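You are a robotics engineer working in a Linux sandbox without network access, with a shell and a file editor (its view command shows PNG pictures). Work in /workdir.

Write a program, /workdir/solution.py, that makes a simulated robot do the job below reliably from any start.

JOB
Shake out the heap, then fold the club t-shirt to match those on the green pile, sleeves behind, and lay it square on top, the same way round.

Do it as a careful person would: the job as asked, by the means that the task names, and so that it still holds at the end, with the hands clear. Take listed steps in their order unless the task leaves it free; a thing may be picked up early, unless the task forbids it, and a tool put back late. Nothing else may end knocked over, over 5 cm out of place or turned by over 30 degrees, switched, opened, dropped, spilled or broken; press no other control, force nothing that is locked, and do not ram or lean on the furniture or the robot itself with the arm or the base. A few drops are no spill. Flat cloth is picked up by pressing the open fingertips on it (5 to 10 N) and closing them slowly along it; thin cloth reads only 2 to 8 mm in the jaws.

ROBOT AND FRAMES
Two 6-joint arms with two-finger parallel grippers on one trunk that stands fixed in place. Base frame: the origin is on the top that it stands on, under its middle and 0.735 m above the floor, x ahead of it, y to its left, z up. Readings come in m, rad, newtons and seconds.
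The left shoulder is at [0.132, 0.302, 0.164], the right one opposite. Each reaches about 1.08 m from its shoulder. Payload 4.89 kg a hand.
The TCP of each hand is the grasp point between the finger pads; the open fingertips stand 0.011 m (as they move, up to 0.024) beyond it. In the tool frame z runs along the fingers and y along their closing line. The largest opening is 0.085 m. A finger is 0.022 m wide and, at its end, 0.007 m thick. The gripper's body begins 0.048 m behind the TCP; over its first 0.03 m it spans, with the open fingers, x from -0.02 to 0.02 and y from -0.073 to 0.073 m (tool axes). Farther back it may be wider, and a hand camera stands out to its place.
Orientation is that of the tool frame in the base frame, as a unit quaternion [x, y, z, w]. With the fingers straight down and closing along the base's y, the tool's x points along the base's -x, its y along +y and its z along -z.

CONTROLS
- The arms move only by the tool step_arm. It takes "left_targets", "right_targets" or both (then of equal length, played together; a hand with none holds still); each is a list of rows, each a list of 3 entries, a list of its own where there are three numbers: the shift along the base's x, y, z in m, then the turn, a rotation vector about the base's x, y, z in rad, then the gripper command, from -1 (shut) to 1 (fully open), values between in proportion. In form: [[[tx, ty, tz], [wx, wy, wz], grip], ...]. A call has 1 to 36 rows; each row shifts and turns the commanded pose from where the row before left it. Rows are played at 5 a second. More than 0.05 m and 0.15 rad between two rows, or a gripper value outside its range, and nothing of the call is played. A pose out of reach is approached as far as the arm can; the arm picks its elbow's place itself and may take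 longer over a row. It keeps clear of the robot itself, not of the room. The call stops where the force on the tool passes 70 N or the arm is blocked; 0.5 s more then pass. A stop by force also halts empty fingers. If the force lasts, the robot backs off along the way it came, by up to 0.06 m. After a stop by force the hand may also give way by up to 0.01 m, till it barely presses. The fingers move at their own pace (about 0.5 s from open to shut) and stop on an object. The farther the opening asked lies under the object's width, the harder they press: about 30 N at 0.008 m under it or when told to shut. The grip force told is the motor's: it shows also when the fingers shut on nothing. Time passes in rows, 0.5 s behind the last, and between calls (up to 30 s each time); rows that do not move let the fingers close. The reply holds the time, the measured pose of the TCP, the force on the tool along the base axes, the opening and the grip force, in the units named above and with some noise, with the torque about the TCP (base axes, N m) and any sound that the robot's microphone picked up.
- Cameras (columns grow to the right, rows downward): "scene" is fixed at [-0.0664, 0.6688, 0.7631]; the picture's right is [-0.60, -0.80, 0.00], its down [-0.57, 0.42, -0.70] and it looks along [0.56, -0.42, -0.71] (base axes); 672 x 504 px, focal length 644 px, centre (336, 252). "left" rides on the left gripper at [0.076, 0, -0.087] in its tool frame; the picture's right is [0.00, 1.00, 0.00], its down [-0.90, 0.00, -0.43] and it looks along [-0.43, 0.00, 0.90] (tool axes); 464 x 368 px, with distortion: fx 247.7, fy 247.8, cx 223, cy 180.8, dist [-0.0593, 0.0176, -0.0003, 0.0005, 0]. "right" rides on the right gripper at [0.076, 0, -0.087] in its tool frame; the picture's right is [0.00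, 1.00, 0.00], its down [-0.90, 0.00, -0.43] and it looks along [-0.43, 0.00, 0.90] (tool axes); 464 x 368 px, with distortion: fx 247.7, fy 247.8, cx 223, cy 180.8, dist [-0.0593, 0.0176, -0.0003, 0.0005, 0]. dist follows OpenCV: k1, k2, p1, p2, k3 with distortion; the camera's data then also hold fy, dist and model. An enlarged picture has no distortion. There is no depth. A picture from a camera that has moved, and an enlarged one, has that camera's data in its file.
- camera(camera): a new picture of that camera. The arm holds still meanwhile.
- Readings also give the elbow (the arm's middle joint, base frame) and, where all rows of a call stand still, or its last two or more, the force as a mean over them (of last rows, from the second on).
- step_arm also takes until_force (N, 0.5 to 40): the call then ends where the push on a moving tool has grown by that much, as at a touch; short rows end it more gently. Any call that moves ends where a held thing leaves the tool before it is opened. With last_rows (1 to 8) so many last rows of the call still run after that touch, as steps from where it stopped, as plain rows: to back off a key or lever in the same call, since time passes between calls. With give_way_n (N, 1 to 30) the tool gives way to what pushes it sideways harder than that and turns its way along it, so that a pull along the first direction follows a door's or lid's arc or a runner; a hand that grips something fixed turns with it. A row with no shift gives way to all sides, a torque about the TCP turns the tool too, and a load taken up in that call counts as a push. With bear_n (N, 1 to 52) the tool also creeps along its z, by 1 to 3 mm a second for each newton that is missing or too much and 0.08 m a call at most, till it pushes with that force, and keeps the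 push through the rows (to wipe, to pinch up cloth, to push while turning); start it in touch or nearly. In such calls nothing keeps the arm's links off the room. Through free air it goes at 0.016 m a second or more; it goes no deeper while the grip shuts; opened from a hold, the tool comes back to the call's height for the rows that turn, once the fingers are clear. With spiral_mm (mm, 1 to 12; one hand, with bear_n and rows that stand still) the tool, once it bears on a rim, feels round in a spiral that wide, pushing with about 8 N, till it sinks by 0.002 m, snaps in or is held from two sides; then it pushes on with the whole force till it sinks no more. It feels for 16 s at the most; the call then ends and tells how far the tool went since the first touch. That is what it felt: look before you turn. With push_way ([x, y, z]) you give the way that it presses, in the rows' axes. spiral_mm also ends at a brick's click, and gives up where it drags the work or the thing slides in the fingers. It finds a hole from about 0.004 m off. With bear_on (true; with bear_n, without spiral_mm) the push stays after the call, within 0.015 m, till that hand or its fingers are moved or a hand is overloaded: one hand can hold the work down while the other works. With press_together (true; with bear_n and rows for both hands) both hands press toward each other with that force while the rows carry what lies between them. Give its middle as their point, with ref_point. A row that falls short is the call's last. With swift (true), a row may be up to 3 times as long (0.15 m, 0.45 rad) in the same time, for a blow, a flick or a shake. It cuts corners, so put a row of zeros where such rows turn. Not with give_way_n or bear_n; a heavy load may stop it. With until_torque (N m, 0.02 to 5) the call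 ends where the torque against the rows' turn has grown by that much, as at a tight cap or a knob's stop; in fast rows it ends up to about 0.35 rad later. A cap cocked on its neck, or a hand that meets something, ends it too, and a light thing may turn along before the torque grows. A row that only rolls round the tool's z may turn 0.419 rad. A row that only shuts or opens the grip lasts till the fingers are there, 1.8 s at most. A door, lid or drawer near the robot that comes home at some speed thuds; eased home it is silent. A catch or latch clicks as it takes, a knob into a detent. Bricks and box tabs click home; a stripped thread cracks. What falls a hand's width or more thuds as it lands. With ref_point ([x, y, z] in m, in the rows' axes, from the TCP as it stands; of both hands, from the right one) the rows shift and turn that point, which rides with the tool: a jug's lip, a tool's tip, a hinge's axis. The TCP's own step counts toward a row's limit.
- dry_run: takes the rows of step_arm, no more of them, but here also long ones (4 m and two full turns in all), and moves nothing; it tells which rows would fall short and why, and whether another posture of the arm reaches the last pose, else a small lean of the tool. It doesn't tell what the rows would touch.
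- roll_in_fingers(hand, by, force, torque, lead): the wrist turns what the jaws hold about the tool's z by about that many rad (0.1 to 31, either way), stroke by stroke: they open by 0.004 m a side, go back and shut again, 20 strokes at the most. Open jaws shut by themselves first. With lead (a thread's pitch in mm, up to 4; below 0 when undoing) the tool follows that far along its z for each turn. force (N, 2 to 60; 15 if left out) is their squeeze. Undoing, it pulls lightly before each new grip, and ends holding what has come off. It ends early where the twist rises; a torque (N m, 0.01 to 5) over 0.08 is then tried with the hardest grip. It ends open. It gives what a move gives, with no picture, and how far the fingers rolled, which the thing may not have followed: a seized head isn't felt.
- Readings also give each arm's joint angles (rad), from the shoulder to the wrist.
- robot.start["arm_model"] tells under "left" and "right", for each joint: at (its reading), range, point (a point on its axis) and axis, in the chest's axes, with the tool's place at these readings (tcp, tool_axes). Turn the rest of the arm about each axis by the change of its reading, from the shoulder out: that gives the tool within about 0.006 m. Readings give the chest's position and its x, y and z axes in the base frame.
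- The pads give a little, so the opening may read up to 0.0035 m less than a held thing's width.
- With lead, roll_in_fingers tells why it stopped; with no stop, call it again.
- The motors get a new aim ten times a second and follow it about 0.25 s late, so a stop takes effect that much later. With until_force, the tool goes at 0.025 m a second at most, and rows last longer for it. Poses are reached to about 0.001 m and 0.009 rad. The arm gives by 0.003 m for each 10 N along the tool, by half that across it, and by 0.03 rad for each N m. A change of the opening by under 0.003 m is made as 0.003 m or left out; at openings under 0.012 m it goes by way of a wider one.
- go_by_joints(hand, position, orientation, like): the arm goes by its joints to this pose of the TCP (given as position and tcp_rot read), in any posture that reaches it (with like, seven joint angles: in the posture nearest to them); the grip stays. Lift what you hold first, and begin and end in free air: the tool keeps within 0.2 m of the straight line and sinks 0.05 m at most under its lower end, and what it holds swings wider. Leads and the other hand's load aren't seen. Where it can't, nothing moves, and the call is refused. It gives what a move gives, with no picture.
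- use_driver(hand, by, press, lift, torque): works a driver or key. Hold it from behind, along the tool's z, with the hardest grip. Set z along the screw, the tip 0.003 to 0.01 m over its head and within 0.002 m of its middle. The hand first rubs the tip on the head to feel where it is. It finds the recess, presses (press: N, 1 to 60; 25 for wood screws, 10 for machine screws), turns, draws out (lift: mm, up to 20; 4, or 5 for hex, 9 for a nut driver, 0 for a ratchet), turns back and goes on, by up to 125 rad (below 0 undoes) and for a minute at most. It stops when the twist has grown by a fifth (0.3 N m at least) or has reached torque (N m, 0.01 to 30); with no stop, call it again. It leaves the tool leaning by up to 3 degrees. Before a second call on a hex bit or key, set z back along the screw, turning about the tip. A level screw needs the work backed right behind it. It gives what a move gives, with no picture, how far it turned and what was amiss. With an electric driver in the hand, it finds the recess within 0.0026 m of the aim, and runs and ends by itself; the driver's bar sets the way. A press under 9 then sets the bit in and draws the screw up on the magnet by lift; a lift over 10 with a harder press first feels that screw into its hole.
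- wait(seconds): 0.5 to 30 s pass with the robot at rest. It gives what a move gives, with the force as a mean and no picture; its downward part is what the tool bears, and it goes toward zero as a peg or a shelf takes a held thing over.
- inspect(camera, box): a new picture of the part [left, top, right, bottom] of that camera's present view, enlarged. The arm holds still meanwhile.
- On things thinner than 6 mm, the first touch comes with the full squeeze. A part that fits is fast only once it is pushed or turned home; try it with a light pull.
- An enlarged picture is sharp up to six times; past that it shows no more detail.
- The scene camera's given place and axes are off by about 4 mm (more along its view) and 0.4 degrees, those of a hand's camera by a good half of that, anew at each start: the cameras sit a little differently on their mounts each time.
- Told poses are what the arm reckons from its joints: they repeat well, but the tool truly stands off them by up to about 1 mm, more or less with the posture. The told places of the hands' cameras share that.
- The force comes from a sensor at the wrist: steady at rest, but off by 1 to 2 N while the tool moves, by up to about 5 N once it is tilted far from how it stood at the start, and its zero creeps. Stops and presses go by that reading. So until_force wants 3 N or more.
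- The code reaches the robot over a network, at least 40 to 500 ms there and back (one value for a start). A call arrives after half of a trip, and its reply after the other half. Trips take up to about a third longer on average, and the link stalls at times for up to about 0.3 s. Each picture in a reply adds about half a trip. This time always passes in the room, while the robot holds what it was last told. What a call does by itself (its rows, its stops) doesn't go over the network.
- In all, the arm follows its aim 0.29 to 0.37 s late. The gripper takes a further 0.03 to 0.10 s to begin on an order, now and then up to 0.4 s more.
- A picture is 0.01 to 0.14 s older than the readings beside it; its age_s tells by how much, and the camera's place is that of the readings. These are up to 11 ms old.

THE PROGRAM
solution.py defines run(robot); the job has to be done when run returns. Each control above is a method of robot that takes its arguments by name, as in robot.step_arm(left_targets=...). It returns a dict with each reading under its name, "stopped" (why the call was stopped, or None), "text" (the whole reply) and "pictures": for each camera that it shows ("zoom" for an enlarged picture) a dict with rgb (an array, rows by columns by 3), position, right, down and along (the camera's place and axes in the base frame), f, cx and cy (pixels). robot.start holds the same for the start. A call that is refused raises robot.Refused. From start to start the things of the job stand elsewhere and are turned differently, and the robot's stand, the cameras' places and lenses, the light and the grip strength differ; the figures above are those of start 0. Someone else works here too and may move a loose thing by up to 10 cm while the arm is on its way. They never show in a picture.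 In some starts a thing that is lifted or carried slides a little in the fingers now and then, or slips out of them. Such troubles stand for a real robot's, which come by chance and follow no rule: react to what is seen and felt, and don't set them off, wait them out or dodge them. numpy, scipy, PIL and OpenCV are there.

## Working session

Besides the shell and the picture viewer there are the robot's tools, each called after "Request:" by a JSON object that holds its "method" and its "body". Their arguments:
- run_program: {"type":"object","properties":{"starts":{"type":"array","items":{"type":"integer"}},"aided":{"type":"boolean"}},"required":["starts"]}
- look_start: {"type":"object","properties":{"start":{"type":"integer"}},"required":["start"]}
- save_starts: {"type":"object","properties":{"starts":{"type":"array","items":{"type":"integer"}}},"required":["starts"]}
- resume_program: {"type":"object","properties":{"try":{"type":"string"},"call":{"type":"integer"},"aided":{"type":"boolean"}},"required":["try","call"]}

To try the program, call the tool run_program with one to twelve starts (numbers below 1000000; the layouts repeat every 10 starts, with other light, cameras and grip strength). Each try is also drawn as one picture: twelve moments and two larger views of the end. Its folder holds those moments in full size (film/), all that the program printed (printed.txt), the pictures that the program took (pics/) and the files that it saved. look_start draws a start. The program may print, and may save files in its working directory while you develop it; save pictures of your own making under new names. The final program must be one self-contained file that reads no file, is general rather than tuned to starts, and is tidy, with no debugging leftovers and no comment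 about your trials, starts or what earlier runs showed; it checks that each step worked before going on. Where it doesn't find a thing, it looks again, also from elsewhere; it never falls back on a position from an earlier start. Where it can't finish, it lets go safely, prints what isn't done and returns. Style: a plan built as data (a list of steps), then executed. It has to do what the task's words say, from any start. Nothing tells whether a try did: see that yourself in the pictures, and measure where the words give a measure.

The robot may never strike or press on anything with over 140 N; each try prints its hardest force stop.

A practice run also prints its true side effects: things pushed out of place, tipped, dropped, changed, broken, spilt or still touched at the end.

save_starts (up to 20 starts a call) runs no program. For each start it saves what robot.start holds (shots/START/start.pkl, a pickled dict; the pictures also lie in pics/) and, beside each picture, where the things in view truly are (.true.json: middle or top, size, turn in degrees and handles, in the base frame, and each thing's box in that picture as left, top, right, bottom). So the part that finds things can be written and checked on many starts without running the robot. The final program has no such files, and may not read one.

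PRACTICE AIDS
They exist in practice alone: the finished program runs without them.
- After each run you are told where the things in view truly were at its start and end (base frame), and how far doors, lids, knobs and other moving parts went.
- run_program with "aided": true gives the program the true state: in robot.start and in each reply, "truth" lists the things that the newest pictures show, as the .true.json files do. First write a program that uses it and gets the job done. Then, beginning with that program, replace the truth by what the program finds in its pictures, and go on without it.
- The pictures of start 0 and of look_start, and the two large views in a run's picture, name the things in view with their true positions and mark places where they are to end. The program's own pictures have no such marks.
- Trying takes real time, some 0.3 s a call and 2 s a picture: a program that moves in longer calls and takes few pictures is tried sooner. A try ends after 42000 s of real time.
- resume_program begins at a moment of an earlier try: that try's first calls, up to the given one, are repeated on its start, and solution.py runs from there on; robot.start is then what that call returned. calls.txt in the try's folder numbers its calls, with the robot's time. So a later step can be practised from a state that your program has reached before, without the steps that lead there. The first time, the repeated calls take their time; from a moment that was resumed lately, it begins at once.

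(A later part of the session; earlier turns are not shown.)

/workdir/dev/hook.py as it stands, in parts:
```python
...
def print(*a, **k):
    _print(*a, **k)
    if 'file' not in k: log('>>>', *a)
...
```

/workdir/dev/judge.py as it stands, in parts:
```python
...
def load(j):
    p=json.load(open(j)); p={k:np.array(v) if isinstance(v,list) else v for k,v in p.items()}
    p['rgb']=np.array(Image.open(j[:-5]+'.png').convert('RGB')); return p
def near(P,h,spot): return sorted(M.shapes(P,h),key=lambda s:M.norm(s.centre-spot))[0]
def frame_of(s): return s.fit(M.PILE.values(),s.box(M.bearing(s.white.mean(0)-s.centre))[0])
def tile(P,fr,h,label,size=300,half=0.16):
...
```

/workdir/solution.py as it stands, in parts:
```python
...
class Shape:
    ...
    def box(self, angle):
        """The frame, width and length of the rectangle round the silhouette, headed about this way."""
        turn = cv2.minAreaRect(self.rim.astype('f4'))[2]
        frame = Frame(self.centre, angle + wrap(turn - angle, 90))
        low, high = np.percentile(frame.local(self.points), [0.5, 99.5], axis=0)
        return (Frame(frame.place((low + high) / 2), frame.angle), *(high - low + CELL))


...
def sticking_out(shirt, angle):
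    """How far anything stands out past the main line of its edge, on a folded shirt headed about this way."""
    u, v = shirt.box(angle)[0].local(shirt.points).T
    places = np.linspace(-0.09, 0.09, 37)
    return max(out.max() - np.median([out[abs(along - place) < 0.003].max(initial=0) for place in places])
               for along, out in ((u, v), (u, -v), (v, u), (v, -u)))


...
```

View /workdir/m1.png

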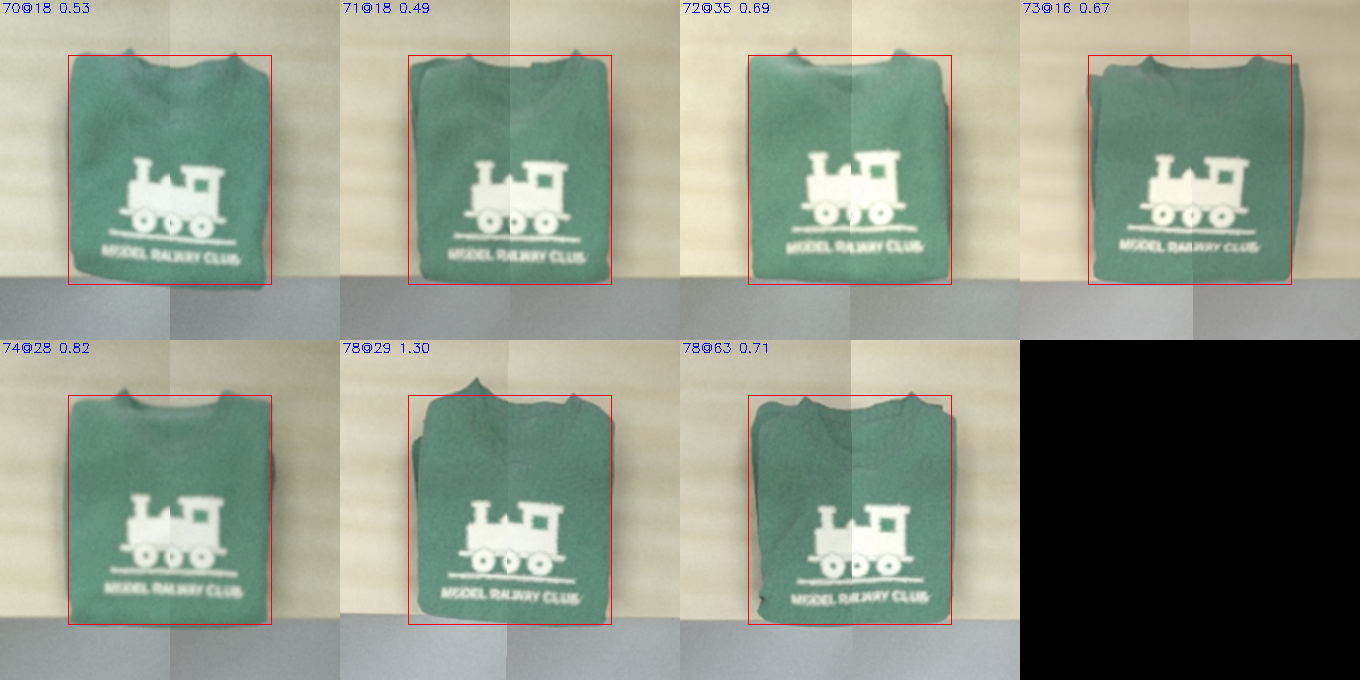

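Request:
{"method": "run_program", "body": {"starts": [75,76,77,79,4321,98764], "aided": false}}

```text
start 75: the program ran to its end; ended at 435 s after 151 calls; force stops 0; side effects: none; picture: runs/039_start75/film.png
truly, at the start (base frame, m): green club t-shirt middle [0.292, 0.456, 0.03], its own corners (two of the hem, then the upper outer ends) [[0.28, 0.535, 0.002], [0.262, 0.455, 0.005], [0.209, 0.433, 0.001], [0.351, 0.542, 0.001]], the middle of its top edge [0.309, 0.356, 0.009], 17% lying open
truly, at the end (base frame, m): green club t-shirt middle [0.023, 0.671, 0.053], its own corners (two of the hem, then the upper outer ends) [[-0.107, 0.635, 0.055], [-0.096, 0.702, 0.059], [0.004, 0.639, 0.066], [0.007, 0.724, 0.051]], the middle of its top edge [-0.091, 0.659, 0.055], 27% lying open
Cannot turn it over and fold one side in yet: the shirt does not lie flat.
Cannot turn it over and fold one side in yet: the shirt does not lie open and face up.
The shirt lies folded on the pile.

start 76: the program ran to its end; ended at 402 s after 157 calls; force stops 0; side effects: none; picture: runs/039_start76/film.png
truly, at the start (base frame, m): green club t-shirt middle [0.294, 0.443, 0.03], its own corners (two of the hem, then the upper outer ends) [[0.252, 0.375, 0.002], [0.318, 0.425, 0.005], [0.373, 0.408, 0.001], [0.193, 0.415, 0.001]], the middle of its top edge [0.344, 0.531, 0.009], 18% lying open
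truly, at the end (base frame, m): green club t-shirt middle [0.115, 0.657, 0.053], its own corners (two of the hem, then the upper outer ends) [[-0.008, 0.613, 0.051], [-0.003, 0.719, 0.054], [0.084, 0.631, 0.064], [0.079, 0.705, 0.051]], the middle of its top edge [-0.005, 0.651, 0.049], 27% lying open
Cannot turn it over and fold one side in yet: the shirt does not lie flat.
Cannot lay the shirt flat yet: no side of the shirt lies open.
The shirt lies folded on the pile.

start 77: the program ran to its end; ended at 695 s after 215 calls; force stops 0; side effects: none; picture: runs/039_start77/film.png
truly, at the start (base frame, m): green club t-shirt middle [0.296, 0.457, 0.03], its own corners (two of the hem, then the upper outer ends) [[0.329, 0.53, 0.002], [0.27, 0.472, 0.005], [0.214, 0.483, 0.001], [0.393, 0.496, 0.001]], the middle of its top edge [0.255, 0.364, 0.009], 18% lying open
truly, at the end (base frame, m): green club t-shirt middle [0.018, 0.67, 0.056], its own corners (two of the hem, then the upper outer ends) [[-0.105, 0.592, 0.048], [-0.102, 0.702, 0.049], [-0.004, 0.62, 0.056], [-0.014, 0.698, 0.07]], the middle of its top edge [-0.101, 0.673, 0.045], 27% lying open
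Cannot turn it over and fold one side in yet: the shirt does not lie flat.
Cannot turn it over and fold one side in yet: the shirt does not lie flat.
Cannot turn it over and fold one side in yet: the shirt does not lie flat.
Cannot turn it over and fold one side in yet: the shirt does not lie flat.
Cannot lay the shirt flat yet: it has been tried often enough.
Cannot turn it over and fold one side in yet: the shirt does not lie flat.
The shirt lies folded on the pile.

start 79: the program ran to its end; ended at 696 s after 271 calls; force stops 0; side effects: none; picture: runs/039_start79/film.png
truly, at the start (base frame, m): green club t-shirt middle [0.289, 0.452, 0.03], its own corners (two of the hem, then the upper outer ends) [[0.228, 0.505, 0.002], [0.267, 0.432, 0.005], [0.241, 0.381, 0.001], [0.278, 0.557, 0.001]], the middle of its top edge [0.367, 0.388, 0.009], 18% lying open; folded green t-shirt middle [0.077, 0.65, 0.031], turned 93.0 degrees; folded green t-shirt middle [0.067, 0.644, 0.01], turned 91.0 degrees
truly, at the end (base frame, m): green club t-shirt middle [0.087, 0.648, 0.053], its own corners (two of the hem, then the upper outer ends) [[-0.045, 0.621, 0.053], [-0.034, 0.672, 0.052], [0.07, 0.591, 0.051], [0.07, 0.676, 0.063]], the middle of its top edge [-0.031, 0.636, 0.052], 27% lying open
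Cannot turn it over and fold one side in yet: the shirt does not lie open and face up.
Cannot see that it lies square yet: the shirt does not lie square on the pile.
Cannot turn it over and fold one side in yet: the shirt does not lie flat.
The shirt lies folded on the pile.

start 4321: the program ran to its end; ended at 540 s after 176 calls; force stops 0; side effects: none; picture: runs/039_start4321/film.png
truly, at the start (base frame, m): green club t-shirt middle [0.296, 0.457, 0.03], its own corners (two of the hem, then the upper outer ends) [[0.335, 0.527, 0.002], [0.271, 0.474, 0.005], [0.216, 0.489, 0.001], [0.396, 0.488, 0.001]], the middle of its top edge [0.249, 0.367, 0.009], 17% lying open
truly, at the end (base frame, m): green club t-shirt middle [0.019, 0.64, 0.053], its own corners (two of the hem, then the upper outer ends) [[-0.068, 0.519, 0.051], [-0.104, 0.641, 0.048], [0.0, 0.587, 0.048], [-0.019, 0.671, 0.064]], the middle of its top edge [-0.095, 0.601, 0.045], 28% lying open
Cannot turn it over and fold one side in yet: the shirt does not lie flat.
Cannot lay the shirt flat yet: no side of the shirt lies open.
Cannot turn it over and fold one side in yet: the shirt does not lie open and face up.
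The shirt lies folded on the pile.

start 98764: the program ran to its end; ended at 628 s after 234 calls; force stops 0; side effects: none; picture: runs/039_start98764/film.png
truly, at the start (base frame, m): green club t-shirt middle [0.296, 0.443, 0.03], its own corners (two of the hem, then the upper outer ends) [[0.286, 0.364, 0.002], [0.326, 0.437, 0.005], [0.383, 0.443, 0.001], [0.216, 0.377, 0.001]], the middle of its top edge [0.307, 0.544, 0.009], 18% lying open
truly, at the end (base frame, m): green club t-shirt middle [0.066, 0.646, 0.053], its own corners (two of the hem, then the upper outer ends) [[-0.054, 0.596, 0.052], [-0.057, 0.683, 0.047], [0.027, 0.611, 0.063], [0.043, 0.694, 0.053]], the middle of its top edge [-0.053, 0.632, 0.046], 26% lying open
Cannot turn it over and fold one side in yet: the shirt does not lie flat.
Cannot turn it over and fold one side in yet: the shirt does not lie flat.
Cannot turn it over and fold one side in yet: the shirt does not lie flat.
Cannot turn it over and fold one side in yet: the shirt does not lie flat.
Cannot lay the shirt flat yet: it has been tried often enough.
Cannot turn it over and fold one side in yet: the shirt does not lie flat.
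Cannot turn it over and fold one side in yet: the shirt does not lie open and face up.
The shirt lies folded on the pile.
```

```bash
cd /workdir && cmp solution.py dev/final_038.py && python3 dev/judge.py 039 && python3 dev/stick.py 039 && python3 dev/lays.py 039 75 76 77 79 4321 98764 && cat > /tmp/ends.py <<'EOF'
import sys; src=open('/workdir/dev/judge.py').read().split('rows=[[]')[0]; exec(src)
T=[]
for d in sorted(glob.glob('/workdir/runs/03[89]_start*')):
    J=sorted((j for j in glob.glob(d+'/pics/*_left.json') if 'true' not in j),key=lambda j:int(j.split('/')[-1].split('_')[0]))
    P=[load(J[-1])]; s=near(P,0.05,[0.05,0.65]); f=frame_of(s); n=d.split('start')[1]
    print(n,'at the end: box %.0f x %.0f'%tuple(1e3*np.array(s.box(f.angle)[1:])),'sticking out %.1f'%(1e3*M.sticking_out(s,f.angle)))
    T.append(tile(P,f,0.05,n+' end',size=340))
cv2.imwrite('/workdir/m.png',np.vstack([np.hstack(T[i:i+4]) for i in (0,4,8)])[...,::-1])
EOF
python3 /tmp/ends.py
```

```text
4321 bare [-105, 105, -117, 119] laid [-124, 105, -119, 126] size 229 245 print [-1. 45.] (bare [-6. 53.] ) | end [-111, 107, -128, 121] moved 8 mm 2.2 deg
75 bare [-106, 106, -119, 119] laid [-115, 104, -125, 126] size 219 251 print [-3. 54.] (bare [-6. 56.] ) | end [-108, 109, -126, 120] moved 6 mm 1.6 deg
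76 bare [-104, 106, -118, 118] laid [-103, 104, -128, 122] size 207 250 print [-4. 42.] (bare [-4. 55.] ) | end [-108, 106, -131, 120] moved 1 mm 1.1 deg
77 bare [-105, 105, -118, 116] laid [-107, 107, -114, 125] size 214 239 print [ 8. 48.] (bare [-3. 55.] ) | end [-113, 106, -121, 117] moved 2 mm 0.8 deg
79 bare [-104, 106, -119, 119] laid [-105, 103, -120, 124] size 208 244 print [-1. 55.] (bare [-4. 54.] ) | end [-105, 104, -125, 119] moved 2 mm 0.3 deg
98764 bare [-105, 106, -119, 117] laid [-110, 106, -115, 127] size 216 242 print [-4. 52.] (bare [-4. 54.] ) | end [-109, 106, -126, 118] moved 5 mm 2.0 deg
4321 shirt turn  1.0  beyond median edge [10  6 11  3]  beyond 2% [12 10 16  9]  beyond 8cm body 16  fill 0.88
75 PILE  turn  1.0  beyond median edge [3 2 3 5]  beyond 2% [8 7 8 9]  beyond 8cm body  6  fill 0.91
75 shirt turn  3.0  beyond median edge [6 5 9 2]  beyond 2% [10  9 14  7]  beyond 8cm body 14  fill 0.89
76 shirt turn  0.0  beyond median edge [ 1  1 12  3]  beyond 2% [ 6  5 16  7]  beyond 8cm body 16  fill 0.92
77 shirt turn -1.0  beyond median edge [12  2  9  3]  beyond 2% [14  7 14  7]  beyond 8cm body 14  fill 0.89
79 shirt turn -4.0  beyond median edge [2 3 8 2]  beyond 2% [ 7  7 13  6]  beyond 8cm body 16  fill 0.92
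98764 shirt turn -0.5  beyond median edge [4 4 9 0]  beyond 2% [10  8 14  6]  beyond 8cm body 18  fill 0.90
75 20 misfit 0.75 [-115, 104, -125, 126] print [-3. 54.] area 0.0095 skew -4.5 stick 7.9
76 20 misfit 0.80 [-103, 104, -128, 122] print [-4. 42.] area 0.0096 skew 3.0 stick 12.0
77 29 misfit 0.67 [-107, 107, -114, 125] print [ 8. 48.] area 0.0093 skew 0.3 stick 10.0
79 18 misfit 1.16 [-124, 114, -117, 128] print [ 5. 52.] area 0.0092 skew 0.2 stick 10.0
79 40 misfit 0.58 [-105, 103, -120, 124] print [-1. 55.] area 0.0095 skew -3.1 stick 8.5
4321 24 misfit 0.94 [-124, 105, -119, 126] print [-1. 45.] area 0.0083 skew -0.5 stick 11.7
98764 31 misfit 0.67 [-110, 106, -115, 127] print [-5. 52.] area 0.0089 skew -2.4 stick 10.0
70 at the end: box 220 x 240 sticking out 8.7
71 at the end: box 209 x 237 sticking out 6.7
72 at the end: box 217 x 240 sticking out 13.5
73 at the end: box 222 x 230 sticking out 8.0
74 at the end: box 221 x 242 sticking out 10.9
78 at the end: box 211 x 235 sticking out 8.0
4321 at the end: box 214 x 236 sticking out 10.3
75 at the end: box 212 x 239 sticking out 5.5
76 at the end: box 212 x 239 sticking out 12.4
77 at the end: box 210 x 230 sticking out 8.4
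79 at the end: box 205 x 239 sticking out 10.0
98764 at the end: box 212 x 234 sticking out 10.0
```

View /workdir/m1.png

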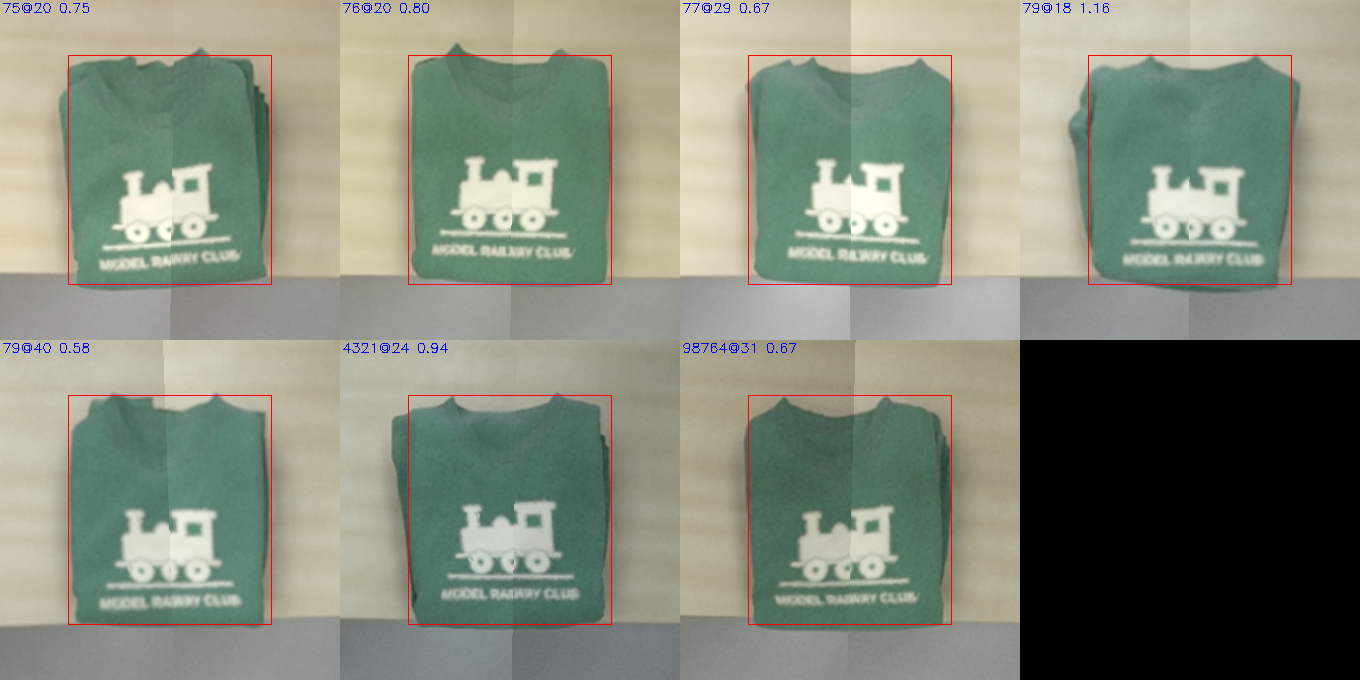

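View /workdir/m.png

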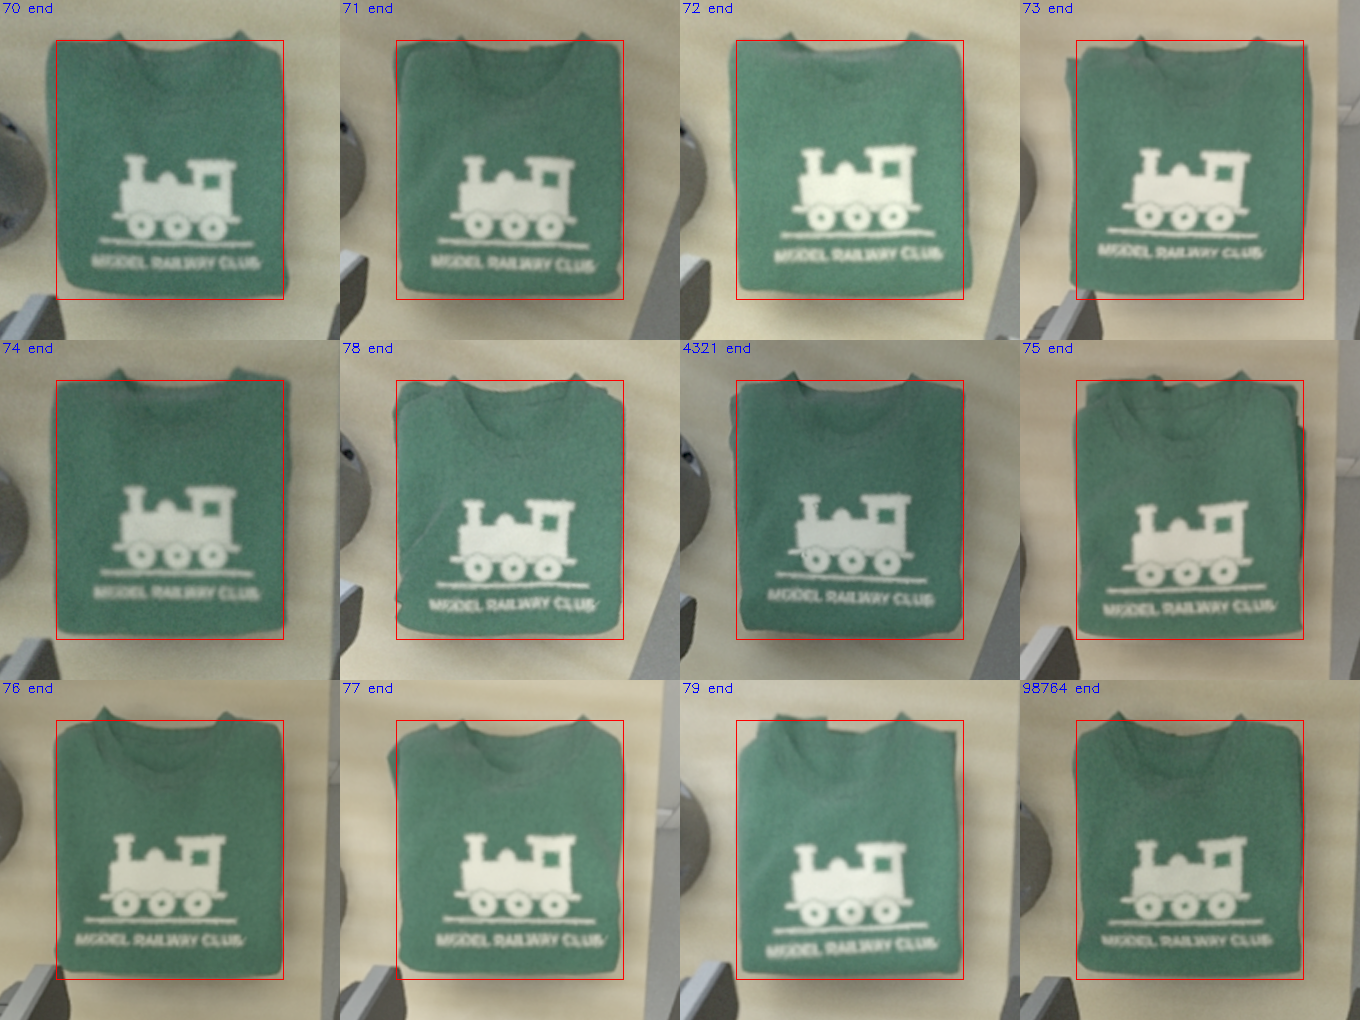

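```bash
cd /workdir && cmp solution.py runs/039_start75/solution.py && cmp solution.py runs/038_start70/solution.py && echo "same as tested" && python3 -m py_compile solution.py && grep -n "^import\|^from" solution.py; echo "leftovers:"; grep -niE "pickle|[^_a-z]open\(|truth|debug|TODO|trial|imwrite|np\.save|start [0-9]|run [0-9]" solution.py; echo "long lines: $(awk 'length>120' solution.py | wc -l)"
```

```text
same as tested
10:import re
11:from collections import namedtuple
13:import cv2
14:import numpy as np
15:from scipy import ndimage, optimize
16:from scipy.spatial.transform import Rotation
leftovers:
long lines: 0
```

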